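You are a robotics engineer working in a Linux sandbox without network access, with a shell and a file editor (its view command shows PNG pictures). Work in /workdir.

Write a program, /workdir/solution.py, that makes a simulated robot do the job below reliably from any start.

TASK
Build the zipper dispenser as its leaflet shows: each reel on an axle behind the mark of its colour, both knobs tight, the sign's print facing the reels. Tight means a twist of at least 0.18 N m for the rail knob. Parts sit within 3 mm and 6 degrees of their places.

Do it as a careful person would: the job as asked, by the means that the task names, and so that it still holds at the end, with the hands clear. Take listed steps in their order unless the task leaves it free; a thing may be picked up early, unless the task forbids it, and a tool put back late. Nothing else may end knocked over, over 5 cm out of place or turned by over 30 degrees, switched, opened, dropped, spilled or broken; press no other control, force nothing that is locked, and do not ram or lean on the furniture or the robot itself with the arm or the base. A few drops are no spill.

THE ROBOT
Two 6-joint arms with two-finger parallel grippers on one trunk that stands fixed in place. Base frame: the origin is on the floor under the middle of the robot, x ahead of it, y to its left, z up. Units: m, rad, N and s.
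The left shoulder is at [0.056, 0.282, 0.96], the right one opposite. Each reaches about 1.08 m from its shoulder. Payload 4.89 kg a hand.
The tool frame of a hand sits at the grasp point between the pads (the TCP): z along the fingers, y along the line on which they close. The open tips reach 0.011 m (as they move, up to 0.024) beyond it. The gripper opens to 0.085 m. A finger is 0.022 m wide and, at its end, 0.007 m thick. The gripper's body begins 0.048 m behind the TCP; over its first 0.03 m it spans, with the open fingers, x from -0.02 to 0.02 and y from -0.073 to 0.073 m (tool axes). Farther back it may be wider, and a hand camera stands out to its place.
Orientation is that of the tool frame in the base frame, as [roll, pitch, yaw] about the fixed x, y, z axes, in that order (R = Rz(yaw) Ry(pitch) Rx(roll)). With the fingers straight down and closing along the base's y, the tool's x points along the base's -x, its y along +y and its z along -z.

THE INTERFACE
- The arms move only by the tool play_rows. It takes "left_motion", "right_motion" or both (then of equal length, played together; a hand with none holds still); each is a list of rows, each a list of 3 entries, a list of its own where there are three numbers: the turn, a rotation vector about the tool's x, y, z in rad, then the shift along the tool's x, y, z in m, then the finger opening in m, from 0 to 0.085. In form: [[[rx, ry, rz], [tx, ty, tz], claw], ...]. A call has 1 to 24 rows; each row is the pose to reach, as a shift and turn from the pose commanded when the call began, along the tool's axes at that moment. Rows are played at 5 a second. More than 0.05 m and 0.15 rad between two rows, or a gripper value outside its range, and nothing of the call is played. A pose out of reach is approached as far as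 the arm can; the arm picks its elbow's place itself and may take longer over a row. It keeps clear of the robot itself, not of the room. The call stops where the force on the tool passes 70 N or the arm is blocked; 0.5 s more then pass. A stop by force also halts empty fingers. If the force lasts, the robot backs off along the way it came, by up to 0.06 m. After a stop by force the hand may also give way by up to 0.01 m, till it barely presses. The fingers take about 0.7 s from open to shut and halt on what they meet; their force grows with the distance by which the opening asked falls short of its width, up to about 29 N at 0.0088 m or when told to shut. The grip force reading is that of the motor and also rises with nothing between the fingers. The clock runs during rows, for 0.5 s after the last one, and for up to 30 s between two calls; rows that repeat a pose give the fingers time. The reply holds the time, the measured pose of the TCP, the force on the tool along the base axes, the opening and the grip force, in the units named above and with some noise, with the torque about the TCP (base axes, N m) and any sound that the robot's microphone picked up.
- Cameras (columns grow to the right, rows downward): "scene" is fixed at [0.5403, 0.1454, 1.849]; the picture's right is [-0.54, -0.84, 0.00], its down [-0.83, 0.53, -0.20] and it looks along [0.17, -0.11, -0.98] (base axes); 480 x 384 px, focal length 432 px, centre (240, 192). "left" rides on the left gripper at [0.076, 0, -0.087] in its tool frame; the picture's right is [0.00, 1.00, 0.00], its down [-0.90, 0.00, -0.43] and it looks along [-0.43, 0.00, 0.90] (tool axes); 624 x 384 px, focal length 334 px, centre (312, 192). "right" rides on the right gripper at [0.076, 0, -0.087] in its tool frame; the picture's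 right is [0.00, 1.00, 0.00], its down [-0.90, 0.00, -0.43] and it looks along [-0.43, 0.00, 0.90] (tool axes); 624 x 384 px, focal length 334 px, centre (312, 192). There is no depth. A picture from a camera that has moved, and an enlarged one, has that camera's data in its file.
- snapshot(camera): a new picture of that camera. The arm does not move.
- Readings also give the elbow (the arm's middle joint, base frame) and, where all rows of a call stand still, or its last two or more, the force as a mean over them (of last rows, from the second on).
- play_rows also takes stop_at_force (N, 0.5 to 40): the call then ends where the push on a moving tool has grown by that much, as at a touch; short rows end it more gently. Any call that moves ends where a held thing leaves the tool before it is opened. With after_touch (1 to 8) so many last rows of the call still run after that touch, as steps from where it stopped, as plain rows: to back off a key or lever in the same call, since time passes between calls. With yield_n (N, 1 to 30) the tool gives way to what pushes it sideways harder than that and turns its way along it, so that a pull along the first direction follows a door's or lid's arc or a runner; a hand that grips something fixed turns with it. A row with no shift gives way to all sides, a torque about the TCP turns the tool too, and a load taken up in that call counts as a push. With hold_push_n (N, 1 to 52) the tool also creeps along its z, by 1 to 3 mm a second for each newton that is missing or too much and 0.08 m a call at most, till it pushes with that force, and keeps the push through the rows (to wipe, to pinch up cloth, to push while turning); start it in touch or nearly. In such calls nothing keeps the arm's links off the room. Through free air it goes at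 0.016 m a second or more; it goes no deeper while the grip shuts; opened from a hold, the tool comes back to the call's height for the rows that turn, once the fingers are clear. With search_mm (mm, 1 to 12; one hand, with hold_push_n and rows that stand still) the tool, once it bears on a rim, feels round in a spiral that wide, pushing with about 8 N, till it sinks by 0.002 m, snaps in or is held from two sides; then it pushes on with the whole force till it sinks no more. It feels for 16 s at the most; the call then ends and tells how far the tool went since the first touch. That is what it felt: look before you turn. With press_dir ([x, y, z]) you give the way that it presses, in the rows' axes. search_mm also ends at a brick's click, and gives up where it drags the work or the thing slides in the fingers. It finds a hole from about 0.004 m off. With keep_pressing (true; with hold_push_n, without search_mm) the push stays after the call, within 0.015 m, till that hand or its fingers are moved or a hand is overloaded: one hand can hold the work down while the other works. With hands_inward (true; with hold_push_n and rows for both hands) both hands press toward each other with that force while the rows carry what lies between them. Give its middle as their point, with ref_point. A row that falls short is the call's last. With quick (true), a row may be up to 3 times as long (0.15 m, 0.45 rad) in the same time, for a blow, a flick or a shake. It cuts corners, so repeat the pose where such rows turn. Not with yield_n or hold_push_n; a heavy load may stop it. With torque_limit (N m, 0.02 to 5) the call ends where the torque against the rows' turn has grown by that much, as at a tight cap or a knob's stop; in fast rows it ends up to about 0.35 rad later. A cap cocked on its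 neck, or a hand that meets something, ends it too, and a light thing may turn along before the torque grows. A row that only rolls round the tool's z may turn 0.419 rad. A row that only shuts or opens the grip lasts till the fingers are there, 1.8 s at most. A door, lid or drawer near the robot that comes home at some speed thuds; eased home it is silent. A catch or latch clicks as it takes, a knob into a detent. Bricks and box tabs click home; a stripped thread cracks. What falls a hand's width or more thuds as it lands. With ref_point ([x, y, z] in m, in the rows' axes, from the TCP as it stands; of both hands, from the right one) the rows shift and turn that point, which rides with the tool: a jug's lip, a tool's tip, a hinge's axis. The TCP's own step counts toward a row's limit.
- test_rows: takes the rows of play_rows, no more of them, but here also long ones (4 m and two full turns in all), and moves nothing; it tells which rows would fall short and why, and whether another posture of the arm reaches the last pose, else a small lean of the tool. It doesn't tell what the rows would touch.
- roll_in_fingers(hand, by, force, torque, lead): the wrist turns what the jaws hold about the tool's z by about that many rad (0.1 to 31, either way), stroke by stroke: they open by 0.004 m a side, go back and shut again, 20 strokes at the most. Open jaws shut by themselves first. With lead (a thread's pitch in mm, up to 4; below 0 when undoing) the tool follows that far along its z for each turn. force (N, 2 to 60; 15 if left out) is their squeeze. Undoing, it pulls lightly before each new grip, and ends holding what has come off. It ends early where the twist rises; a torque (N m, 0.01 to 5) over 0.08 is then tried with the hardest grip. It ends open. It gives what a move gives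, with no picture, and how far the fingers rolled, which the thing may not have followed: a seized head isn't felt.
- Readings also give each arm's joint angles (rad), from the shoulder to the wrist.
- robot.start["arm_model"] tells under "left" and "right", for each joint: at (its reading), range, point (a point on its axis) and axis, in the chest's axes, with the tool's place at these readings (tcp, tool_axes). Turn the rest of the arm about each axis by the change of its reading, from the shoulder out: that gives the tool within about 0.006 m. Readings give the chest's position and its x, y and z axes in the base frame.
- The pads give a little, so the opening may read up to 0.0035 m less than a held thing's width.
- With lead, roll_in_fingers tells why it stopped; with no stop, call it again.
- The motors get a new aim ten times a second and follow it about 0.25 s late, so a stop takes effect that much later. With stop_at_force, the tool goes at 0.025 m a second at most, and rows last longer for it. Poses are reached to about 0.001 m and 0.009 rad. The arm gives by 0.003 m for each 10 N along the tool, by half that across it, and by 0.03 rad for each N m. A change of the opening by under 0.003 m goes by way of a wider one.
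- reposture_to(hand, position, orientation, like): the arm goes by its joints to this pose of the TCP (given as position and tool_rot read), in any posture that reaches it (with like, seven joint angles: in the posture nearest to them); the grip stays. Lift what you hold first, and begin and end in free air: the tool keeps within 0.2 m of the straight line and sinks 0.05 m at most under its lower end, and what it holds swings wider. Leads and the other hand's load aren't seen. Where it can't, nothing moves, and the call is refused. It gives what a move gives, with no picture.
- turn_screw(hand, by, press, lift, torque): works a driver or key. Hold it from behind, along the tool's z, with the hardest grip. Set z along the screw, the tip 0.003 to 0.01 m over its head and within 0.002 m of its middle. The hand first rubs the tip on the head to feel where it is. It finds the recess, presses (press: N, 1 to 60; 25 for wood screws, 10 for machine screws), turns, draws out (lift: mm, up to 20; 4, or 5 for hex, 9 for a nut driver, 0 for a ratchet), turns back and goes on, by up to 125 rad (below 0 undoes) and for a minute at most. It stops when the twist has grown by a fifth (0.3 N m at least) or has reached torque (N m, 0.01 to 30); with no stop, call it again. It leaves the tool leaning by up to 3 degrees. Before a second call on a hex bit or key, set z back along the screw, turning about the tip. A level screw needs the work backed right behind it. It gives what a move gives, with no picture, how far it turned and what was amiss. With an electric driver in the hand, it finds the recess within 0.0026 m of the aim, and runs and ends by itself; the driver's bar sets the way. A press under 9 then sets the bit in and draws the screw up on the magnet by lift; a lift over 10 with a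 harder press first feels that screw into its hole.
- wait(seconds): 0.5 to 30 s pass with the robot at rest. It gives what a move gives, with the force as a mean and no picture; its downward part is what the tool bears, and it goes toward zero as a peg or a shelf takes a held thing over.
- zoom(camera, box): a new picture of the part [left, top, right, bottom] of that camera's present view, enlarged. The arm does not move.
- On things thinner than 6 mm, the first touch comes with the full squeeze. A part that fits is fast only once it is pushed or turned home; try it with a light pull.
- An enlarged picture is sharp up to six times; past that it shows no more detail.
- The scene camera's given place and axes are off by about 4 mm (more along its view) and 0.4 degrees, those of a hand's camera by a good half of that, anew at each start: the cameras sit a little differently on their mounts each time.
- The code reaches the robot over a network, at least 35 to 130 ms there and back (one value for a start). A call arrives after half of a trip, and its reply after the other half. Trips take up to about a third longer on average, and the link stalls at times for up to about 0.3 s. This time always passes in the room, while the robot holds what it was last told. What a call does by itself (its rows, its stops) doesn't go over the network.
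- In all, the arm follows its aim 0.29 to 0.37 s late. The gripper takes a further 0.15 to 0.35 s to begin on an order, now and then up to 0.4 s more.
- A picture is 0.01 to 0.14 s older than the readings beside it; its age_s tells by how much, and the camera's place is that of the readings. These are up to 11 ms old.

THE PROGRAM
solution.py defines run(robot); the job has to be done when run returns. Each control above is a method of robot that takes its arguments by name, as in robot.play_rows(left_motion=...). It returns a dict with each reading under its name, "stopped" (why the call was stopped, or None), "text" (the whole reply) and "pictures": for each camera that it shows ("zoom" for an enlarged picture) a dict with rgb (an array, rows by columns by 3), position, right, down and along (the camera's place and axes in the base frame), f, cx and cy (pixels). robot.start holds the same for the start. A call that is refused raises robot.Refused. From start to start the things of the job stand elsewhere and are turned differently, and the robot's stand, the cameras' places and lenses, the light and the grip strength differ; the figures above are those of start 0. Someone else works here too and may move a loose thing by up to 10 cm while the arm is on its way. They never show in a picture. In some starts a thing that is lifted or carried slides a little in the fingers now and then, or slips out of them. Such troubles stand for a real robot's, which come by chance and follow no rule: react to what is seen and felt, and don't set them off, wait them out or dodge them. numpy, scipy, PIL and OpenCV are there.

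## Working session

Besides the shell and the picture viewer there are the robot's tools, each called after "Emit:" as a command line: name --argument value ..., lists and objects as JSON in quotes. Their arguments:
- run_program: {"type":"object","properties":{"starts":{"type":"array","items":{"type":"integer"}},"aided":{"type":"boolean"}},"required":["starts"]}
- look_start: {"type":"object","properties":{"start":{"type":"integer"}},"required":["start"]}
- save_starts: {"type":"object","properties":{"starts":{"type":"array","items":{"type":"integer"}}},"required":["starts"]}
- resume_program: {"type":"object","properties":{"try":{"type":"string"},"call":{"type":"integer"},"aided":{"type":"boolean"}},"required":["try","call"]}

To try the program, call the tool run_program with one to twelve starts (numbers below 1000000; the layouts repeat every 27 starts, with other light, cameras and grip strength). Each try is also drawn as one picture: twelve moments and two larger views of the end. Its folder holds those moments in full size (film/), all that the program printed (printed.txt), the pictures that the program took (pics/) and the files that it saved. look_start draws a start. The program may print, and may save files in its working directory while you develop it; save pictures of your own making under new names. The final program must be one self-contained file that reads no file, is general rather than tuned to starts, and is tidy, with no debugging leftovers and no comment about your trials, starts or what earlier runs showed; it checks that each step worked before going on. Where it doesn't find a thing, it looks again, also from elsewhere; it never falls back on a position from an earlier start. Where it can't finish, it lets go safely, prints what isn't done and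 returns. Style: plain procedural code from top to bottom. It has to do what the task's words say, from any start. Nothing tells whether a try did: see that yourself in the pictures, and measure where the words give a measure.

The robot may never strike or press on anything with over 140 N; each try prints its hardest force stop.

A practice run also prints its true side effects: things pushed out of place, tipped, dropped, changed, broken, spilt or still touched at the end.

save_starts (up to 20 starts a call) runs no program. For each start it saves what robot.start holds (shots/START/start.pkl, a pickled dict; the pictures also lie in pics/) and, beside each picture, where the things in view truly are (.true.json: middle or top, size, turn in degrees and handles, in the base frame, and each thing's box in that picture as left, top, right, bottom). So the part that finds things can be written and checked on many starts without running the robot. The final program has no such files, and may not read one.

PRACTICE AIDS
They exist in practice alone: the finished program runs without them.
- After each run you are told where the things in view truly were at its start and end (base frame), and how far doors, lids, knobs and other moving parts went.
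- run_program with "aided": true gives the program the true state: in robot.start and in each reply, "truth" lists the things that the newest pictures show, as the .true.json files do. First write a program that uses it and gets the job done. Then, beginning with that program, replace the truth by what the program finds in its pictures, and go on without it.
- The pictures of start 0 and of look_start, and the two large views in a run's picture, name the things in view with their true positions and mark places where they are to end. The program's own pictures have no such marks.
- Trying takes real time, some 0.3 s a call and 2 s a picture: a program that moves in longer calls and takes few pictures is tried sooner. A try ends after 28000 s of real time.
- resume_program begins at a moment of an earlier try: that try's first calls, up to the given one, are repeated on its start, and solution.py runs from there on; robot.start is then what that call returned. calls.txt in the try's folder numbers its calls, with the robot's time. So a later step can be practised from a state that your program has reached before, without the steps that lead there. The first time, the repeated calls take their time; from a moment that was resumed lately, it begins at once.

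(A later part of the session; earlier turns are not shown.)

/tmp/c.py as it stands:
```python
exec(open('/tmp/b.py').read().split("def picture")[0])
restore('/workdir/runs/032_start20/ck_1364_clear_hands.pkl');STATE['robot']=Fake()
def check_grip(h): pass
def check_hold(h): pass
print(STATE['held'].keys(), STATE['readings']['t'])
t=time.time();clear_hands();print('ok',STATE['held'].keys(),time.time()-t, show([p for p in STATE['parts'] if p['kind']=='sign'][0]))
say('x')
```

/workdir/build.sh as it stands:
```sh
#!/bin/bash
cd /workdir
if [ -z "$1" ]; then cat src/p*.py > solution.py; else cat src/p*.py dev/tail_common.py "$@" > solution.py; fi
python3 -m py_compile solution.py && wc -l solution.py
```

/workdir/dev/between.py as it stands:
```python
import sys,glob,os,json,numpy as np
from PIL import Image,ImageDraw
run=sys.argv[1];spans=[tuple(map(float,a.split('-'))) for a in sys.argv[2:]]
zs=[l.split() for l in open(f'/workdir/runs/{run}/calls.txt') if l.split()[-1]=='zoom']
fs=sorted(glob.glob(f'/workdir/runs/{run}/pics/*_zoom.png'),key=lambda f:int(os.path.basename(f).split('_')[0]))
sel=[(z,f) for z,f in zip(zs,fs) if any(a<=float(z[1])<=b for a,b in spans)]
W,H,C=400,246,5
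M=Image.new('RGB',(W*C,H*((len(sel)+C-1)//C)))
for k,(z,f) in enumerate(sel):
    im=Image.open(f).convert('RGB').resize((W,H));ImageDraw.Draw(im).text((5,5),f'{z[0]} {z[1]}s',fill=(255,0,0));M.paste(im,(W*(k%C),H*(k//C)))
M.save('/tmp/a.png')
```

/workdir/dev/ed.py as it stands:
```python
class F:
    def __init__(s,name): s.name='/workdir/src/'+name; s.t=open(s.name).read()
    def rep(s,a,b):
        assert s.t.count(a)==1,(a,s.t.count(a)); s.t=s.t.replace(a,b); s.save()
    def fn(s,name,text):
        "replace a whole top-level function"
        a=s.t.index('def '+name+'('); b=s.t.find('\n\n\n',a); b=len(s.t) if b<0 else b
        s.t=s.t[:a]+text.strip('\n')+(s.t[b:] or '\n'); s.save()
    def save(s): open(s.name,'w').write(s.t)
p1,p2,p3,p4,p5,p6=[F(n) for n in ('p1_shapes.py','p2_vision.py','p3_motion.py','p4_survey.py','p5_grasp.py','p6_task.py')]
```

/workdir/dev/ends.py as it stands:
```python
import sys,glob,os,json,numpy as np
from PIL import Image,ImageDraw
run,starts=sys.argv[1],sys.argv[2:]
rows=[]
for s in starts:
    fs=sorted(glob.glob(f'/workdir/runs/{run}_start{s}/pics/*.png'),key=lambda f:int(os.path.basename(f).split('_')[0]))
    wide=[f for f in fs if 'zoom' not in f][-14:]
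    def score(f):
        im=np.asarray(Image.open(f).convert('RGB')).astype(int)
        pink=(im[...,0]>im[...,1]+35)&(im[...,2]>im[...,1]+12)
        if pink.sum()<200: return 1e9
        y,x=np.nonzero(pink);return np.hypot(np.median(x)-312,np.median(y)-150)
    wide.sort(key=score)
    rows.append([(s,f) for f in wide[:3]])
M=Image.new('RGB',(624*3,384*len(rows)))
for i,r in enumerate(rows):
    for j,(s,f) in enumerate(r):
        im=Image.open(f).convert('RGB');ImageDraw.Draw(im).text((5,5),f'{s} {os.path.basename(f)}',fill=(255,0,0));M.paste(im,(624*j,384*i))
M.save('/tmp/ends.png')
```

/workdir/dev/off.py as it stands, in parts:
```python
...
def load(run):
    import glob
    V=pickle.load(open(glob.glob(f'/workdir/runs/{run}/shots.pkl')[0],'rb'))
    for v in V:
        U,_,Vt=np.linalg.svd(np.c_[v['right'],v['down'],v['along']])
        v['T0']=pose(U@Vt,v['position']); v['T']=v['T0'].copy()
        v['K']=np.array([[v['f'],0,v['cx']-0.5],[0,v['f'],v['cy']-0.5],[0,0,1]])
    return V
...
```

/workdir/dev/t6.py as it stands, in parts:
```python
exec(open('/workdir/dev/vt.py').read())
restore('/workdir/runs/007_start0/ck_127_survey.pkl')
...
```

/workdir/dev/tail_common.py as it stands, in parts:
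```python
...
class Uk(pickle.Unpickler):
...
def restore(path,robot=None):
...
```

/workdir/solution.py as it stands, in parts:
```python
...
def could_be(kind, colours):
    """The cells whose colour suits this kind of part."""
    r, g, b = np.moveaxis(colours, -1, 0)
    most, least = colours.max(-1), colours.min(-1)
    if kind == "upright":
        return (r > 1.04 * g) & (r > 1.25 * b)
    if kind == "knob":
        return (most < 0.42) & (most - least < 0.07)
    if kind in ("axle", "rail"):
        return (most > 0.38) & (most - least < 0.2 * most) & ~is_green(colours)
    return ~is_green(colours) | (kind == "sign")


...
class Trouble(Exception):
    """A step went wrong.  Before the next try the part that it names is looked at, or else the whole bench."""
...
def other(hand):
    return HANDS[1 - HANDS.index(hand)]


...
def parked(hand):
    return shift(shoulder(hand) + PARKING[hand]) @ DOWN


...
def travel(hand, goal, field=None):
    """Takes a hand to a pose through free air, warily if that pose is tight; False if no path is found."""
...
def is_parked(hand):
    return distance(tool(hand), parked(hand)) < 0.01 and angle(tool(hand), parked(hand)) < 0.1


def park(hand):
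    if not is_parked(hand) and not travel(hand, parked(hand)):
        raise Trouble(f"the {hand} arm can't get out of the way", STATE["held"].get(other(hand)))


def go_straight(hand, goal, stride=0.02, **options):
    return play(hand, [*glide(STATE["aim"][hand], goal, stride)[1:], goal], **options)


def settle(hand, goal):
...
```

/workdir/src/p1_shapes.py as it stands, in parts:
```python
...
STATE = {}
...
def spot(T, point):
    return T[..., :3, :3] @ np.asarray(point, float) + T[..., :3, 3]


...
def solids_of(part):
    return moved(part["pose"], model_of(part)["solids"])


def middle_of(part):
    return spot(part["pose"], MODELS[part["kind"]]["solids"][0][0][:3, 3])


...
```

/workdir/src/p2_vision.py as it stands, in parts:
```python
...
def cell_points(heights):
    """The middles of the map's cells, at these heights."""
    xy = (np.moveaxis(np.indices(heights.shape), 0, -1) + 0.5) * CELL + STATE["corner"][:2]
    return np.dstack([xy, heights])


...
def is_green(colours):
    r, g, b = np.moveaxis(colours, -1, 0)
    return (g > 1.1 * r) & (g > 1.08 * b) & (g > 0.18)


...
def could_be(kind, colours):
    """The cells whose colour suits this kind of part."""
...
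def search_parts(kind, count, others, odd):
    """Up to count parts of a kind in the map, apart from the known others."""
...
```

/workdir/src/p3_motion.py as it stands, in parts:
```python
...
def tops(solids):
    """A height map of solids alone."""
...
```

View /tmp/m961.png

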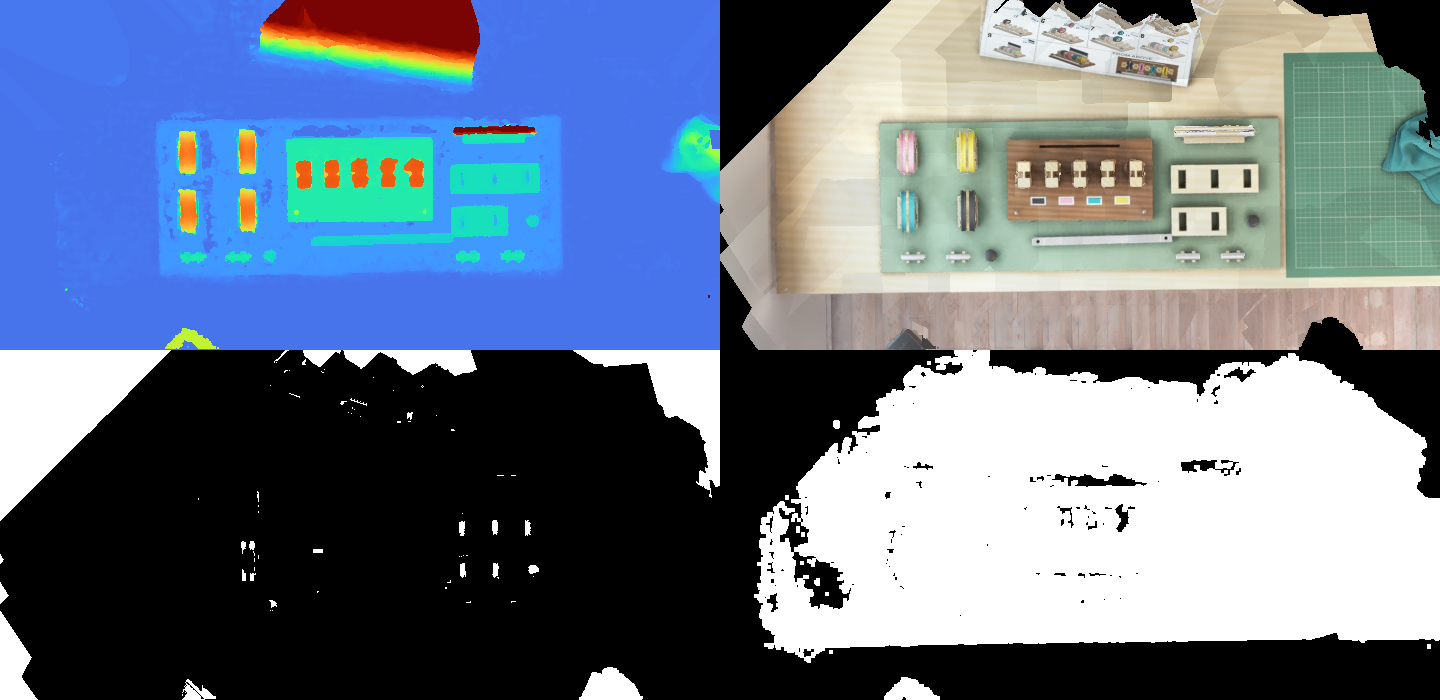

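```bash
cd /workdir; cat > /tmp/e.py <<'E'
exec(open('/workdir/dev/vt.py').read())
np.set_printoptions(precision=3)
def stats(C,at):
    m=np.linalg.norm(cell_points(STATE['map']['heights'])[...,:2]-at[:2],axis=-1)<0.011
    c=C[m];most=c.max(-1);d=most-c.min(-1)
    return f"med {np.median(c,0)} most {np.percentile(most,(50,90))} diff {np.percentile(d,(50,90))} pass {could_be('knob',c).mean():.2f} new {((most<0.55)&(d<0.11)&~is_green(c)).mean():.2f}"
for s in ('961','1593'):
    STATE.update(pickle.load(open(f'/tmp/s{s}.pkl','rb')))
    print(s,stats(STATE['map']['colours'],spot(STATE['stand'],(0.39,0.535,0.759))), STATE['white']['left'])
seen=set()
for f in sorted(glob.glob('/workdir/runs/0[123]*/ck_*_upright.pkl'),key=lambda f:(os.path.dirname(f),int(os.path.basename(f).split('_')[1])))[::1]:
    d=os.path.dirname(f)
    if d in seen: continue
    seen.add(d)
    try: S=Uk(open(f,'rb')).load()
    except Exception as e: print(d,'ERR',repr(e)[:50]);continue
    Uk.memo_.clear();STATE.update(S)
    try:
        for p in S['parts']:
            if p['kind']=='knob': print(os.path.basename(d),stats(S['map']['colours'],middle_of(p)),f"sup {p['support']:.2f}")
    except Exception as e: print(d,'ERR',repr(e)[:50])
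E
timeout 200 python3 /tmp/e.py; sed -n '/^def is_green/,/^def hull/p;/^def map_colours/,/^def disc/p;/^def white_in/,/^def search_base/p' src/p2_vision.py
```

```text
961 med [0.416 0.416 0.427] most [0.437 0.57 ] diff [0.035 0.071] pass 0.37 new 0.80 [216.6  218.5  217.55]
1593 med [0.42  0.426 0.441] most [0.446 0.577] diff [0.035 0.071] pass 0.30 new 0.84 [216.6  218.5  217.55]
020_start1 med [0.277 0.281 0.294] most [0.299 0.383] diff [0.026 0.049] pass 0.96 new 0.98 sup 0.82
020_start1 med [0.22  0.215 0.215] most [0.224 0.305] diff [0.015 0.038] pass 1.00 new 1.00 sup 0.77
020_start10 med [0.262 0.26  0.272] most [0.272 0.376] diff [0.013 0.039] pass 0.99 new 1.00 sup 0.88
020_start10 med [0.236 0.227 0.234] most [0.241 0.316] diff [0.01  0.021] pass 1.00 new 1.00 sup 0.76
020_start11 med [0.312 0.31  0.323] most [0.332 0.431] diff [0.023 0.054] pass 0.85 new 1.00 sup 0.85
020_start11 med [0.278 0.258 0.251] most [0.278 0.345] diff [0.029 0.055] pass 1.00 new 1.00 sup 0.70
020_start3 med [0.206 0.195 0.193] most [0.206 0.263] diff [0.013 0.029] pass 1.00 new 1.00 sup 0.73
020_start3 med [0.257 0.273 0.283] most [0.283 0.41 ] diff [0.031 0.073] pass 0.89 new 0.98 sup 0.71
020_start7 med [0.206 0.199 0.204] most [0.211 0.282] diff [0.012 0.035] pass 1.00 new 1.00 sup 0.86
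020_start7 med [0.271 0.274 0.285] most [0.29  0.393] diff [0.027 0.05 ] pass 0.95 new 1.00 sup 0.71
020_start8 med [0.339 0.324 0.325] most [0.339 0.444] diff [0.019 0.042] pass 0.86 new 0.99 sup 0.76
020_start8 med [0.262 0.245 0.241] most [0.262 0.325] diff [0.021 0.046] pass 0.99 new 1.00 sup 0.60
020_start9 med [0.222 0.213 0.207] most [0.222 0.264] diff [0.015 0.028] pass 1.00 new 1.00 sup 0.70
020_start9 med [0.27  0.269 0.28 ] most [0.286 0.394] diff [0.018 0.03 ] pass 1.00 new 0.95 sup 0.73
022_start10 med [0.261 0.26  0.272] most [0.274 0.364] diff [0.016 0.036] pass 0.98 new 1.00 sup 0.84
022_start10 med [0.241 0.229 0.236] most [0.241 0.321] diff [0.012 0.023] pass 0.99 new 1.00 sup 0.74
022_start12 med [0.252 0.241 0.24 ] most [0.252 0.333] diff [0.017 0.04 ] pass 0.99 new 1.00 sup 0.78
022_start12 med [0.321 0.322 0.328] most [0.333 0.445] diff [0.021 0.062] pass 0.88 new 1.00 sup 0.81
022_start13 med [0.27  0.271 0.289] most [0.289 0.386] diff [0.02  0.055] pass 0.96 new 1.00 sup 0.80
022_start13 med [0.226 0.218 0.226] most [0.23  0.283] diff [0.01  0.023] pass 1.00 new 1.00 sup 0.75
022_start14 med [0.27  0.282 0.291] most [0.293 0.381] diff [0.022 0.064] pass 0.89 new 1.00 sup 0.86
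022_start14 med [0.243 0.234 0.22 ] most [0.243 0.323] diff [0.018 0.038] pass 0.99 new 1.00 sup 0.80
022_start4 med [0.257 0.247 0.251] most [0.264 0.352] diff [0.018 0.046] pass 0.96 new 1.00 sup 0.91
022_start4 med [0.278 0.292 0.313] most [0.317 0.387] diff [0.039 0.067] pass 0.92 new 1.00 sup 0.82
022_start7 med [0.224 0.218 0.218] most [0.226 0.306] diff [0.014 0.038] pass 1.00 new 1.00 sup 0.85
022_start7 med [0.257 0.262 0.269] most [0.279 0.382] diff [0.024 0.048] pass 0.97 new 0.99 sup 0.72
022_start9 med [0.231 0.221 0.216] most [0.231 0.286] diff [0.02  0.032] pass 1.00 new 1.00 sup 0.66
022_start9 med [0.298 0.297 0.306] most [0.306 0.419] diff [0.016 0.028] pass 0.89 new 0.98 sup 0.71
027_start10 med [0.266 0.262 0.273] most [0.278 0.361] diff [0.016 0.041] pass 0.98 new 1.00 sup 0.84
027_start10 med [0.243 0.234 0.24 ] most [0.246 0.319] diff [0.012 0.024] pass 0.99 new 1.00 sup 0.74
027_start12 med [0.281 0.276 0.276] most [0.287 0.36 ] diff [0.015 0.039] pass 0.96 new 1.00 sup 0.77
027_start12 med [0.314 0.323 0.336] most [0.336 0.412] diff [0.026 0.059] pass 0.92 new 1.00 sup 0.79
027_start13 med [0.275 0.282 0.295] most [0.296 0.384] diff [0.021 0.063] pass 0.90 new 1.00 sup 0.79
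027_start13 med [0.225 0.219 0.221] most [0.229 0.29 ] diff [0.014 0.024] pass 0.99 new 1.00 sup 0.75
027_start14 med [0.249 0.235 0.224] most [0.249 0.336] diff [0.024 0.048] pass 0.99 new 1.00 sup 0.79
027_start14 med [0.305 0.316 0.333] most [0.335 0.429] diff [0.033 0.086] pass 0.80 new 0.99 sup 0.86
027_start15 med [0.227 0.224 0.228] most [0.235 0.325] diff [0.011 0.043] pass 0.97 new 1.00 sup 0.79
027_start15 med [0.269 0.274 0.289] most [0.292 0.423] diff [0.035 0.075] pass 0.81 new 1.00 sup 0.83
027_start16 med [0.216 0.206 0.197] most [0.22  0.287] diff [0.022 0.044] pass 0.97 new 0.99 sup 0.64
027_start16 med [0.318 0.363 0.384] most [0.386 0.487] diff [0.072 0.127] pass 0.45 new 0.81 sup 0.66
027_start4 med [0.263 0.256 0.26 ] most [0.269 0.378] diff [0.019 0.052] pass 0.96 new 1.00 sup 0.90
027_start4 med [0.289 0.297 0.32 ] most [0.32  0.385] diff [0.033 0.063] pass 0.97 new 1.00 sup 0.82
028_start29 med [0.274 0.283 0.293] most [0.295 0.401] diff [0.019 0.05 ] pass 0.94 new 0.99 sup 0.91
028_start29 med [0.215 0.205 0.207] most [0.218 0.265] diff [0.014 0.028] pass 1.00 new 1.00 sup 0.71
028_start31 med [0.304 0.307 0.317] most [0.327 0.453] diff [0.028 0.063] pass 0.84 new 1.00 sup 0.79
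028_start31 med [0.274 0.264 0.258] most [0.279 0.375] diff [0.02  0.049] pass 0.97 new 1.00 sup 0.71
028_start32 med [0.283 0.285 0.297] most [0.307 0.378] diff [0.027 0.07 ] pass 0.89 new 1.00 sup 0.88
028_start32 med [0.675 0.566 0.437] most [0.675 0.75 ] diff [0.241 0.274] pass 0.12 new 0.16 sup 0.55
028_start33 med [0.275 0.275 0.279] most [0.284 0.376] diff [0.013 0.04 ] pass 0.97 new 1.00 sup 0.87
028_start33 med [0.248 0.231 0.228] most [0.248 0.31 ] diff [0.02  0.041] pass 0.99 new 1.00 sup 0.74
028_start34 med [0.328 0.337 0.348] most [0.348 0.436] diff [0.028 0.054] pass 0.86 new 0.99 sup 0.80
028_start34 med [0.294 0.278 0.268] most [0.299 0.39 ] diff [0.027 0.062] pass 0.91 new 1.00 sup 0.76
028_start43 med [0.239 0.244 0.241] most [0.248 0.308] diff [0.013 0.043] pass 0.97 new 0.99 sup 0.80
028_start43 med [0.211 0.199 0.195] most [0.211 0.275] diff [0.019 0.037] pass 0.99 new 1.00 sup 0.75
029_start29 med [0.277 0.285 0.298] most [0.303 0.388] diff [0.021 0.055] pass 0.94 new 1.00 sup 0.86
029_start29 med [0.211 0.205 0.202] most [0.213 0.261] diff [0.012 0.028] pass 1.00 new 1.00 sup 0.67
029_start32 med [0.274 0.276 0.287] most [0.294 0.383] diff [0.028 0.072] pass 0.89 new 0.98 sup 0.88
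029_start32 med [0.675 0.556 0.421] most [0.675 0.751] diff [0.247 0.278] pass 0.03 new 0.05 sup 0.52
032_start20 med [0.335 0.327 0.327] most [0.337 0.446] diff [0.018 0.052] pass 0.85 new 0.97 sup 0.76
032_start52 med [0.265 0.255 0.243] most [0.265 0.347] diff [0.022 0.05 ] pass 0.92 new 0.99 sup 0.78
032_start52 med [0.277 0.281 0.284] most [0.294 0.385] diff [0.026 0.049] pass 0.97 new 0.97 sup 0.69
032_start53 med [0.31  0.322 0.336] most [0.347 0.436] diff [0.037 0.078] pass 0.80 new 0.99 sup 0.92
032_start53 med [0.26  0.242 0.231] most [0.263 0.3  ] diff [0.026 0.052] pass 1.00 new 1.00 sup 0.76
def white_in(views):
    """The colour that these views give to white: the brightest along the thin borders of the base's marks."""
    across = [(side * x, y, 0) for side in (1, -1) for x in np.arange(5, 9.1, 0.5) for y in (-8, 0, 8)]
    border = place(STATE["base"]["pose"], (np.array(MARKS)[:, None] + across).reshape(-1, 3) * MM)
    colours = np.vstack([sample(view["rgb"], project(view, border)) for view in views])
    return 0.95 * np.median(colours[colours.min(1) >= np.percentile(colours.min(1), 85)], 0)


def search_base(views):
def map_colours(views, heights):
    """The colour of each cell, from the three views that stand most nearly over it."""
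    points = cell_points(heights)
    away, colours = np.full((3,) + heights.shape, 9.0), np.zeros((3,) + points.shape, np.float32)
    for view in views:
        pixels = project(view, points)
        aside = np.linalg.norm(points[..., :2] - view["pose"][:2, 3], axis=-1)
        better = in_picture(view, pixels) & (sample(clear_mask(view), pixels) > 0) & (aside < away.max(0))
        slot = (away[:, better].argmax(0), *np.nonzero(better))
        away[slot] = aside[better]
        colours[slot] = sample(view["rgb"], pixels)[better] / STATE["white"][view["camera"]]
    return np.median(colours, 0)


def disc(radius):
def is_green(colours):
    r, g, b = np.moveaxis(colours, -1, 0)
    return (g > 1.1 * r) & (g > 1.08 * b) & (g > 0.18)


def hull_of(mask):
```

```bash
cd /workdir; cat > /tmp/f.py <<'E'
exec(open('/workdir/dev/vt.py').read())
np.set_printoptions(precision=3)
old=could_be
def new(kind,colours):
    most,least=colours.max(-1),colours.min(-1)
    return (most<0.54)&(most-least<0.11)&~is_green(colours) if kind=='knob' else old(kind,colours)
def test(name):
    global could_be
    others=[p for p in STATE['parts'] if p['kind'] not in('knob',)]
    out=[name]
    for f in (old,new):
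        could_be=f;t=time.time()
        r=search_parts('knob',4,others,False)
        out.append('  '+' | '.join(f"{middle_of(p)[0]:.2f},{middle_of(p)[1]:.2f} s{p['support']:.2f} l{p['likeness']:.2f}" for p in r)+f' t{time.time()-t:.0f}')
    pts=cell_points(STATE['map']['heights']);rates={}
    for p in STATE['parts']:
        if p['kind'] in('upright','axle','rail','reel'):
            m=ndimage.binary_erosion(tops(solids_of(p))>0)
            rates.setdefault(p['kind'],[]).append(old(p['kind'],STATE['map']['colours'][m]).mean())
    out.append('  '+' '.join(f"{k} {min(v):.2f}" for k,v in rates.items()))
    print('\n'.join(out),flush=True)
for a in sys.argv[1:]:
    if a.isdigit(): STATE.update(pickle.load(open(f'/tmp/s{a}.pkl','rb')))
    else:
        f=sorted(glob.glob(f'/workdir/runs/{a}/ck_*_upright.pkl'),key=lambda f:int(os.path.basename(f).split('_')[1]))[0]
        Uk.memo_.clear();restore(f)
    test(a)
E
timeout 170 python3 /tmp/f.py 961 027_start16 028_start32 028_start34 032_start53 027_start14 022_start9 020_start8 > /tmp/o1 2>&1 & timeout 170 python3 /tmp/f.py 1593 028_start31 028_start43 032_start20 027_start12 027_start15 020_start3 020_start11 > /tmp/o2 2>&1; wait; cat /tmp/o1 /tmp/o2
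```

```text
961
  0.72,-0.41 s0.65 l0.60 | 0.81,-0.27 s0.28 l0.43 | 0.48,0.24 s0.18 l0.56 | 0.49,0.27 s0.12 l0.54 t5
  0.72,-0.41 s0.67 l0.83 | 0.65,0.11 s0.70 l0.66 | 0.72,-0.26 s0.51 l0.51 | 0.50,0.26 s0.29 l0.65 t10
  
027_start16
  0.71,-0.29 s0.64 l0.89 | 0.73,-0.12 s0.40 l0.60 | 0.82,-0.12 s0.38 l0.55 | 0.82,-0.27 s0.41 l0.46 t11
  0.65,0.25 s0.75 l0.67 | 0.71,-0.29 s0.64 l0.92 | 0.71,-0.12 s0.43 l0.59 | 0.82,-0.27 s0.41 l0.51 t11
  reel 0.89 rail 0.94 upright 0.70 axle 0.80
028_start32
  0.65,0.25 s0.88 l0.78 | 0.78,-0.28 s0.55 l0.62 | 0.72,-0.20 s0.47 l0.52 | 0.76,-0.21 s0.40 l0.55 t17
  0.65,0.25 s0.88 l0.89 | 0.78,-0.28 s0.54 l0.62 | 0.72,-0.20 s0.47 l0.56 | 0.72,-0.28 s0.48 l0.46 t18
  reel 0.97 rail 0.98 upright 0.99 axle 1.00
028_start34
  0.65,0.15 s0.80 l0.77 | 0.72,-0.37 s0.76 l0.86 | 0.78,-0.23 s0.37 l0.48 | 0.80,-0.23 s0.25 l0.41 t5
  0.65,0.15 s0.80 l0.82 | 0.72,-0.37 s0.76 l0.95 | 0.80,-0.23 s0.42 l0.48 | 0.82,-0.22 s0.39 l0.52 t6
  reel 0.97 rail 0.99 upright 1.00 axle 1.00
032_start53
  0.65,0.25 s0.92 l0.72 | 0.72,-0.27 s0.76 l0.86 | 0.82,-0.29 s0.54 l0.59 | 0.70,-0.20 s0.43 l0.59 t10
  0.65,0.25 s0.92 l0.89 | 0.72,-0.27 s0.76 l0.88 | 0.82,-0.29 s0.57 l0.54 | 0.70,-0.21 s0.45 l0.61 t14
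  reel 0.97 rail 0.98 upright 0.99 axle 1.00
027_start14
  0.70,-0.34 s0.79 l0.93 | 0.65,0.20 s0.86 l0.72 | 0.80,-0.17 s0.39 l0.53 | 0.63,-0.28 s0.33 l0.46 t7
  0.65,0.20 s0.85 l0.84 | 0.70,-0.34 s0.79 l0.91 | 0.80,-0.17 s0.39 l0.56 t5
  reel 0.94 rail 0.99 upright 0.99 axle 1.00
022_start9
  0.73,-0.26 s0.66 l0.91 | 0.65,0.25 s0.71 l0.73 | 0.81,-0.28 s0.48 l0.52 | 0.82,-0.17 s0.31 l0.45 t10
  0.65,0.25 s0.71 l0.77 | 0.73,-0.26 s0.66 l0.91 | 0.81,-0.28 s0.51 l0.57 | 0.82,-0.12 s0.38 l0.57 t10
  reel 0.98 rail 0.99 upright 1.00 axle 0.21
020_start8
  0.65,0.25 s0.76 l0.73 | 0.71,-0.27 s0.60 l0.82 | 0.76,-0.14 s0.50 l0.60 | 0.82,-0.27 s0.42 l0.55 t14
  0.65,0.25 s0.77 l0.91 | 0.72,-0.27 s0.65 l0.76 | 0.76,-0.13 s0.50 l0.55 | 0.82,-0.12 s0.40 l0.58 t12
  reel 0.96 rail 0.98 upright 0.99 axle 1.00
1593
  0.73,-0.35 s0.44 l0.49 | 0.81,-0.27 s0.31 l0.40 | 0.72,-0.28 s0.29 l0.42 | 0.81,-0.33 s0.28 l0.42 t8
  0.65,0.11 s0.71 l0.65 | 0.72,-0.26 s0.51 l0.51 | 0.74,0.06 s0.67 l0.68 | 0.81,-0.42 s0.45 l0.47 t15
  
028_start31
  0.65,0.15 s0.79 l0.74 | 0.72,-0.37 s0.71 l0.89 t3
  0.65,0.15 s0.77 l0.83 | 0.72,-0.37 s0.71 l0.91 | 0.78,-0.29 s0.31 l0.48 | 0.80,-0.23 s0.31 l0.46 t8
  reel 0.97 rail 0.99 upright 0.98 axle 1.00
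028_start43
  0.65,0.25 s0.80 l0.80 | 0.71,-0.29 s0.75 l0.91 | 0.82,-0.12 s0.42 l0.52 | 0.82,-0.27 s0.39 l0.51 t11
  0.65,0.25 s0.79 l0.79 | 0.71,-0.29 s0.75 l0.75 | 0.81,-0.27 s0.48 l0.52 | 0.82,-0.12 s0.42 l0.50 t15
  reel 0.85 rail 0.98 upright 0.91 axle 0.99
032_start20
  0.72,-0.42 s0.76 l0.79 | 0.51,0.29 s0.34 l0.58 | 0.50,0.23 s0.23 l0.58 | 0.47,0.23 s0.19 l0.58 t9
  0.66,0.10 s0.88 l0.74 | 0.72,-0.42 s0.76 l0.91 | 0.74,-0.36 s0.44 l0.49 | 0.50,0.30 s0.33 l0.57 t11
  reel 0.96 rail 0.99 upright 0.97 axle 1.00
027_start12
  0.70,-0.39 s0.77 l0.86 | 0.65,0.15 s0.79 l0.78 t3
  0.70,-0.39 s0.77 l0.90 | 0.65,0.15 s0.78 l0.84 | 0.80,-0.30 s0.28 l0.45 t2
  reel 0.96 rail 0.99 upright 1.00 axle 1.00
027_start15
  0.78,-0.31 s0.79 l0.91 | 0.70,0.21 s0.83 l0.65 | 0.75,-0.26 s0.46 l0.48 | 0.78,-0.17 s0.40 l0.53 t8
  0.70,0.21 s0.83 l0.81 | 0.78,-0.31 s0.79 l0.93 | 0.75,-0.26 s0.46 l0.55 | 0.78,-0.17 s0.31 l0.50 t7
  reel 0.97 rail 0.99 upright 1.00 axle 1.00
020_start3
  0.72,-0.27 s0.73 l0.93 | 0.66,0.24 s0.71 l0.73 | 0.82,-0.12 s0.40 l0.62 | 0.71,-0.13 s0.38 l0.56 t13
  0.72,-0.27 s0.73 l0.92 | 0.66,0.24 s0.72 l0.84 | 0.82,-0.12 s0.38 l0.58 | 0.71,-0.13 s0.38 l0.56 t11
  reel 0.90 rail 0.99 upright 1.00 axle 1.00
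020_start11
  0.65,0.25 s0.85 l0.73 | 0.72,-0.27 s0.70 l0.93 | 0.79,-0.27 s0.38 l0.51 | 0.80,-0.19 s0.28 l0.55 t9
  0.65,0.25 s0.85 l0.84 | 0.72,-0.27 s0.70 l0.93 | 0.82,-0.12 s0.38 l0.61 | 0.79,-0.27 s0.38 l0.55 t11
  reel 0.98 rail 0.98 upright 0.99 axle 1.00
```

```bash
cd /workdir; python3 dev/between.py 033_start27 1640-1690 1975-2186; awk '($2>=1985 && $2<=2186) {printf "%s:%s:%s ", $1,$2,substr($4,1,4)}' runs/033_start27/calls.txt
```

```text
979:1985.2:play 980:1989.1:play 981:1991.0:play 982:1993.8:play 983:1993.9:zoom 984:1994.3:test 985:1997.4:play 986:1997.5:zoom 987:1998.7:play 988:2000.9:play 989:2001.0:zoom 990:2001.4:test 991:2005.3:play 992:2005.5:zoom 993:2005.9:test 994:2007.0:play 995:2007.2:zoom 996:2009.2:play 997:2010.4:play 998:2014.3:play 999:2016.4:play 1000:2019.2:play 1001:2021.8:play 1002:2021.9:zoom 1003:2022.4:test 1004:2023.5:play 1005:2023.7:zoom 1006:2024.1:test 1007:2025.2:play 1008:2025.4:zoom 1009:2027.9:play 1010:2029.1:play 1011:2032.5:play 1012:2034.1:play 1013:2036.8:play 1014:2039.4:play 1015:2039.5:zoom 1016:2039.9:test 1017:2041.1:play 1018:2041.2:zoom 1019:2041.6:test 1020:2042.8:play 1021:2042.9:zoom 1022:2045.4:play 1023:2046.6:play 1024:2049.9:play 1025:2051.5:play 1026:2054.0:play 1027:2056.5:play 1028:2057.1:test 1029:2060.2:play 1030:2060.3:zoom 1031:2061.5:play 1032:2063.6:play 1033:2066.2:play 1034:2071.3:play 1035:2075.5:play 1036:2077.2:play 1037:2079.6:play 1038:2079.9:test 1039:2084.2:play 1040:2084.5:test 1041:2088.4:play 1042:2088.9:test 1043:2092.6:play 1044:2092.7:zoom 1045:2093.1:test 1046:2096.7:play 1047:2096.8:zoom 1048:2099.2:test 1049:2104.4:play 1050:2106.2:play 1051:2106.3:zoom 1052:2108.5:test 1053:2112.0:play 1054:2112.2:zoom 1055:2112.6:test 1056:2116.5:play 1057:2116.6:zoom 1058:2118.5:play 1059:2118.8:test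 1060:2122.3:play 1061:2122.5:zoom 1062:2123.9:play 1063:2127.8:play 1064:2129.8:play 1065:2132.7:play 1066:2132.8:zoom 1067:2133.8:test 1068:2137.9:play 1069:2138.0:zoom 1070:2138.4:test 1071:2143.6:play 1072:2143.7:zoom 1073:2144.0:test 1074:2148.3:play 1075:2148.7:test 1076:2151.9:play 1077:2152.0:zoom 1078:2153.4:play 1079:2155.5:play 1080:2155.7:zoom 1081:2156.1:test 1082:2160.3:play 1083:2160.4:zoom 1084:2160.9:test 1085:2164.2:play 1086:2164.4:zoom 1087:2166.5:play 1088:2167.7:play 1089:2171.0:play 1090:2173.5:play 1091:2177.9:play 1092:2180.4:play 1093:2181.8:play 1094:2183.5:play 1095:2185.9:play 
```

View /tmp/a.png

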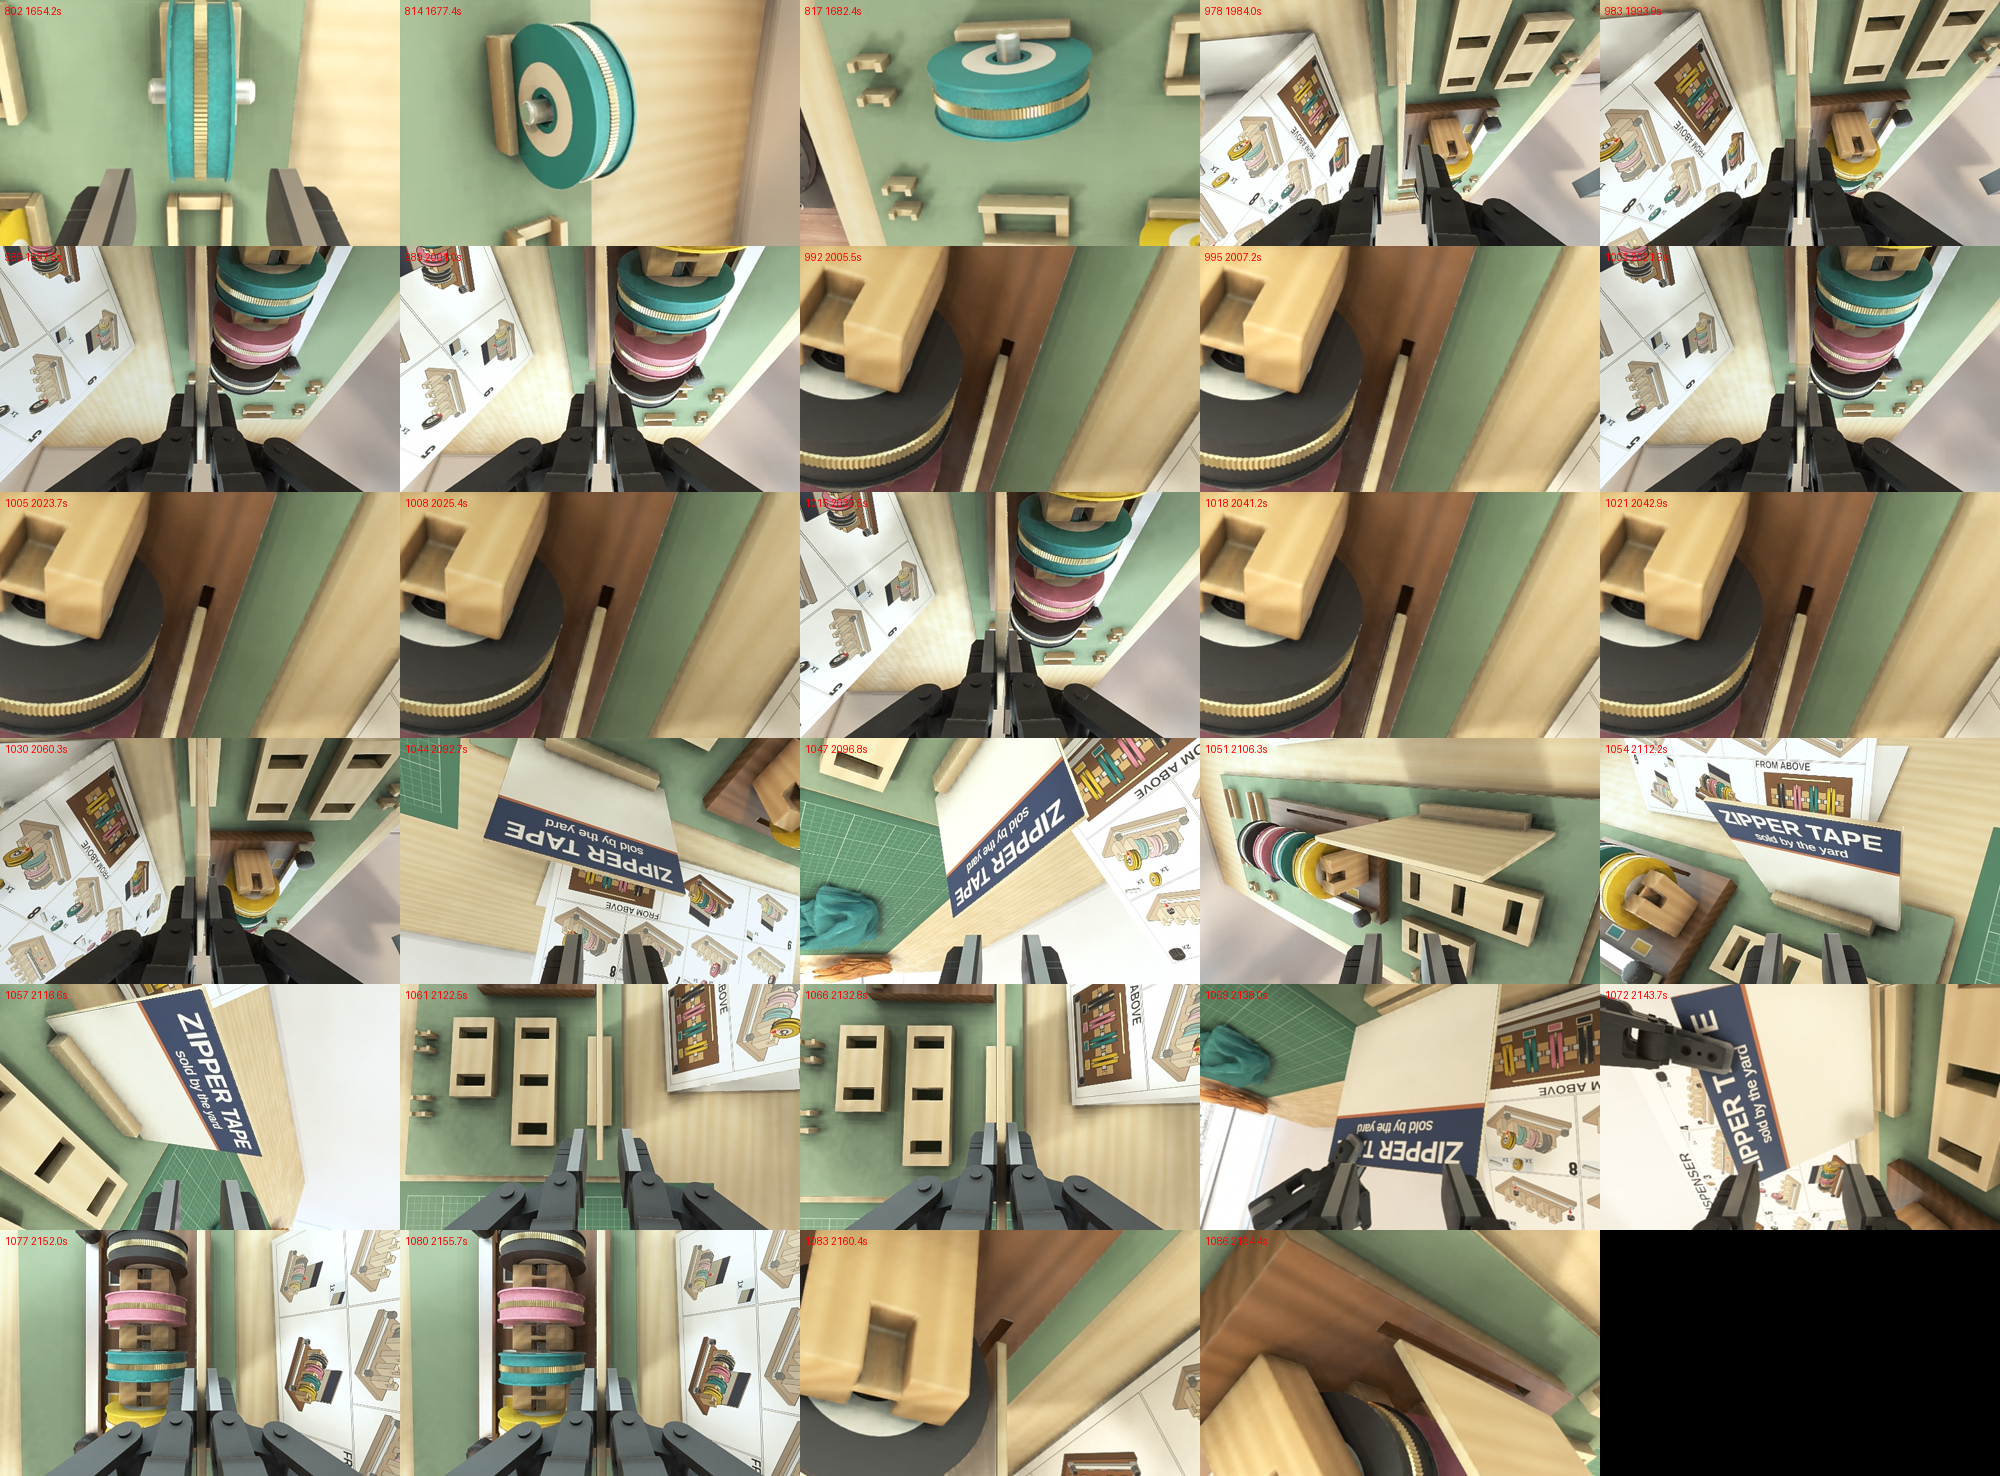

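```bash
cd /workdir; python3 - <<'E'
exec(open('dev/ed.py').read())
p2.rep('''        return (most < 0.42) & (most - least < 0.07)''','''        return (most < 0.54) & (most - least < 0.11) & ~is_green(colours)''')
p3.fn('park','''
def park(hand):
    """Takes an arm out of the way, if need be after the other one."""
    def gets_away(either):
        return is_parked(either) or travel(either, parked(either))

    if not (gets_away(hand) or (other(hand) not in STATE["held"] and gets_away(other(hand)) and gets_away(hand))):
        raise Trouble(f"the {hand} arm can't get out of the way", STATE["held"].get(other(hand)))
''')
E
./build.sh; python3 dev/lint.py; python3 /tmp/c.py; diff bak/solution_clean_1502.py solution.py; cp solution.py bak/solution_clean_1642.py; head -40 solution.py
```

```text
2556 solution.py
never used {'_'}
long lines []
dict_keys(['left']) 2259.6
ok dict_keys([]) 0.752960205078125 sign [1041.5 -153.4  914.5] tilt 29.9 yaw -179.9 sup 0.51
2260 s: x
866c866
<         return (most < 0.42) & (most - least < 0.07)
---
>         return (most < 0.54) & (most - least < 0.11) & ~is_green(colours)
1303c1303,1307
<     if not is_parked(hand) and not travel(hand, parked(hand)):
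---
>     """Takes an arm out of the way, if need be after the other one."""
>     def gets_away(either):
>         return is_parked(either) or travel(either, parked(either))
> 
>     if not (gets_away(hand) or (other(hand) not in STATE["held"] and gets_away(other(hand)) and gets_away(hand))):
"""Builds the zipper dispenser: uprights, rail, knobs, reels on axles, sign.

The hand cameras are calibrated on the dispenser's base and survey the bench
into a height map.  Parts are found in that map and located by fitting their
edges to close pictures.  Grasps and paths are planned against the map.
Poses are 4 x 4 matrices in a work frame: the robot's base frame, turned so
that x runs square into the bench.  Units are m, rad and N.
"""
import collections
import functools
import itertools

import cv2
import numpy as np
from scipy import ndimage
from scipy.spatial.transform import Rotation

MM = 0.001
HANDS = ("left", "right")
EX, EY, EZ = np.eye(3)
STATE = {}


# ---------------------------------------------------------------- geometry

def pose(rot=np.eye(3), at=(0, 0, 0)):
    out = np.eye(4)
    out[:3, :3], out[:3, 3] = rot, at
    return out


def shift(by):
    return pose(at=by)


def turn(vector):
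    return pose(Rotation.from_rotvec(vector).as_matrix())


def turn_vector(T):
```

```bash
cd /workdir; cmp solution.py bak/solution_clean_1642.py && echo same; ls -d runs/03[3-9]*; ls /tmp/bash_jobs.*/ | wc -l
```

```text
same
runs/033_start22
runs/033_start23
runs/033_start24
runs/033_start25
runs/033_start26
runs/033_start27
1
```

Emit:
run_program --starts '[28,30]' --aided false

```text
start 28: the program ran to its end; ended at 2021 s after 1007 calls; force stops 0; side effects: none; picture: runs/034_start28/film.png
truly, at the start (base frame, m): slotted upright middle [1.035, -0.314, 0.781], turned 148.0 degrees; slotted upright middle [0.987, -0.389, 0.781], turned 164.0 degrees; slotted upright middle [0.86, -0.407, 0.791], turned -16.0 degrees; slotted upright middle [0.652, -0.191, 0.781], turned 14.0 degrees; slotted upright middle [0.77, -0.426, 0.79], turned 58.0 degrees; reel axle middle [0.703, 0.308, 0.767], turned 180.0 degrees; black zipper tape reel middle [0.794, 0.198, 0.791], turned 180.0 degrees; reel axle middle [0.703, 0.218, 0.767], turned 180.0 degrees; pink zipper tape reel middle [0.912, 0.318, 0.791], turned 180.0 degrees; reel axle middle [0.697, -0.242, 0.767], turned 180.0 degrees; teal zipper tape reel middle [0.794, 0.318, 0.791], turned 180.0 degrees; reel axle middle [0.697, -0.332, 0.767], turned 180.0 degrees; yellow zipper tape reel middle [0.912, 0.198, 0.791], turned 180.0 degrees; guide rail middle [0.707, -0.027, 0.756], turned -90.0 degrees; header sign middle [0.944, -0.297, 0.828], turned -90.0 degrees; rail knob middle [0.704, 0.153, 0.759], turned -90.0 degrees
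truly, at the end (base frame, m): slotted upright middle [0.863, -0.138, 0.796], turned 90.0 degrees; slotted upright middle [0.863, -0.082, 0.796], turned -90.0 degrees; slotted upright middle [0.863, 0.03, 0.796], turned 89.0 degrees; slotted upright middle [0.864, 0.086, 0.796], turned -90.0 degrees; slotted upright middle [0.863, -0.026, 0.796], turned 90.0 degrees; reel axle middle [0.864, 0.003, 0.821], turned 0.0 degrees; black zipper tape reel middle [0.863, 0.058, 0.82], turned 0.0 degrees; reel axle middle [0.863, 0.059, 0.821], turned 0.0 degrees; pink zipper tape reel middle [0.864, 0.002, 0.82], turned 0.0 degrees; reel axle middle [0.863, -0.053, 0.821], turned 0.0 degrees; teal zipper tape reel middle [0.863, -0.054, 0.82], turned 0.0 degrees; reel axle middle [0.863, -0.11, 0.821], turned 180.0 degrees; yellow zipper tape reel middle [0.863, -0.111, 0.82], turned 0.0 degrees; guide rail middle [0.788, -0.027, 0.778], turned -90.0 degrees; header sign middle [0.919, -0.026, 0.831], turned -90.0 degrees; rail knob middle [0.787, 0.102, 0.795], turned -109.0 degrees
366 s: upright 1 is in place
427 s: upright 2 is in place
486 s: upright 3 is in place
581 s: upright 4 is in place
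653 s: upright 5 is in place
729 s: rail is in place
972 s: knob 1 is in place
1211 s: knob 2 is in place
1385 s: reel 1 is in place
1530 s: reel 2 is in place
1713 s: reel 3 is in place
1880 s: reel 4 is in place
1966 s: sign is in place
2021 s: the dispenser is built

start 30: the program ran to its end; ended at 2064 s after 1069 calls; force stops 0; side effects: none; picture: runs/034_start30/film.png
truly, at the start (base frame, m): slotted upright middle [0.939, 0.01, 0.781], turned 6.0 degrees; slotted upright middle [0.655, -0.291, 0.79], turned 86.0 degrees; slotted upright middle [0.915, -0.071, 0.79], turned -168.0 degrees; slotted upright middle [0.727, -0.351, 0.781], turned -85.0 degrees; slotted upright middle [0.955, -0.177, 0.781], turned -52.0 degrees; reel axle middle [0.653, 0.408, 0.767], turned 180.0 degrees; black zipper tape reel middle [0.744, 0.298, 0.791], turned 180.0 degrees; reel axle middle [0.653, 0.318, 0.767], turned 180.0 degrees; pink zipper tape reel middle [0.863, 0.418, 0.791], turned 180.0 degrees; reel axle middle [0.647, -0.142, 0.767], turned 180.0 degrees; teal zipper tape reel middle [0.745, 0.418, 0.791], turned 180.0 degrees; reel axle middle [0.647, -0.232, 0.767], turned 180.0 degrees; yellow zipper tape reel middle [0.862, 0.298, 0.791], turned 180.0 degrees; guide rail middle [0.657, 0.073, 0.756], turned -90.0 degrees; header sign middle [0.894, -0.197, 0.828], turned -90.0 degrees; rail knob middle [0.661, 0.241, 0.759], turned -88.0 degrees
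truly, at the end (base frame, m): slotted upright middle [0.814, 0.073, 0.796], turned 90.0 degrees; slotted upright middle [0.814, 0.185, 0.796], turned 90.0 degrees; slotted upright middle [0.814, 0.017, 0.796], turned -91.0 degrees; slotted upright middle [0.814, 0.129, 0.796], turned 90.0 degrees; slotted upright middle [0.813, -0.039, 0.796], turned -91.0 degrees; black zipper tape reel middle [0.814, 0.157, 0.82], turned 180.0 degrees; pink zipper tape reel middle [0.814, 0.101, 0.82], turned -180.0 degrees; teal zipper tape reel middle [0.814, 0.046, 0.82], turned 180.0 degrees; reel axle middle [0.815, 0.046, 0.821], turned 0.0 degrees; yellow zipper tape reel middle [0.814, -0.011, 0.82], turned 0.0 degrees; guide rail middle [0.738, 0.074, 0.778], turned -90.0 degrees; header sign middle [0.87, 0.073, 0.831], turned -90.0 degrees; rail knob middle [0.738, 0.201, 0.795], turned -106.0 degrees; rail knob middle [0.737, -0.055, 0.795], turned -95.0 degrees
360 s: upright 1 is in place
423 s: upright 2 is in place
486 s: upright 3 is in place
551 s: upright 4 is in place
623 s: upright 5 is in place
674 s: trying again, as the fingers missed the rail
721 s: trying again, as the fingers met something at the rail
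792 s: rail is in place
1027 s: knob 1 is in place
1261 s: knob 2 is in place
1412 s: reel 1 is in place
1557 s: reel 2 is in place
1724 s: reel 3 is in place
1910 s: reel 4 is in place
1981 s: sign is in place
2064 s: the dispenser is built
```

```bash
cd /workdir; python3 dev/ends.py 034 28 30; python3 dev/between.py 034_start30 625-760; cmp solution.py runs/034_start30/solution.py && echo "solution.py is the file that ran"; grep -nE "open\(|truth|pickle|import os" solution.py; cat runs/030_start20/printed.txt; echo; cat runs/030_start17/printed.txt
```

```text
solution.py is the file that ran
Looking the bench over again: the left arm can't get out of the way
Looking the bench over again: the left arm can't get out of the way
Looking the bench over again: the left arm can't get out of the way
Looking the bench over again: the left arm can't get out of the way
Looking the bench over again: the left arm can't get out of the way
The hands aren't clear: the left arm can't get out of the way
Not done: upright 1, upright 2, upright 3, upright 4, upright 5, rail, knob 1, knob 2, reel 1, reel 2, reel 3, reel 4, sign

Looking the bench over again: the right arm stopped on its way: out of reach
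Looking the bench over again: the rail had to be pushed clear
Looking the bench over again: the rail had to be pushed clear
Looking the bench over again: the rail had to be pushed clear
Looking the bench over again: the rail had to be pushed clear
Looking the bench over again: there is no way to the rail
Not done: rail, knob 1, knob 2, reel 1, reel 2, reel 3, reel 4, sign
```

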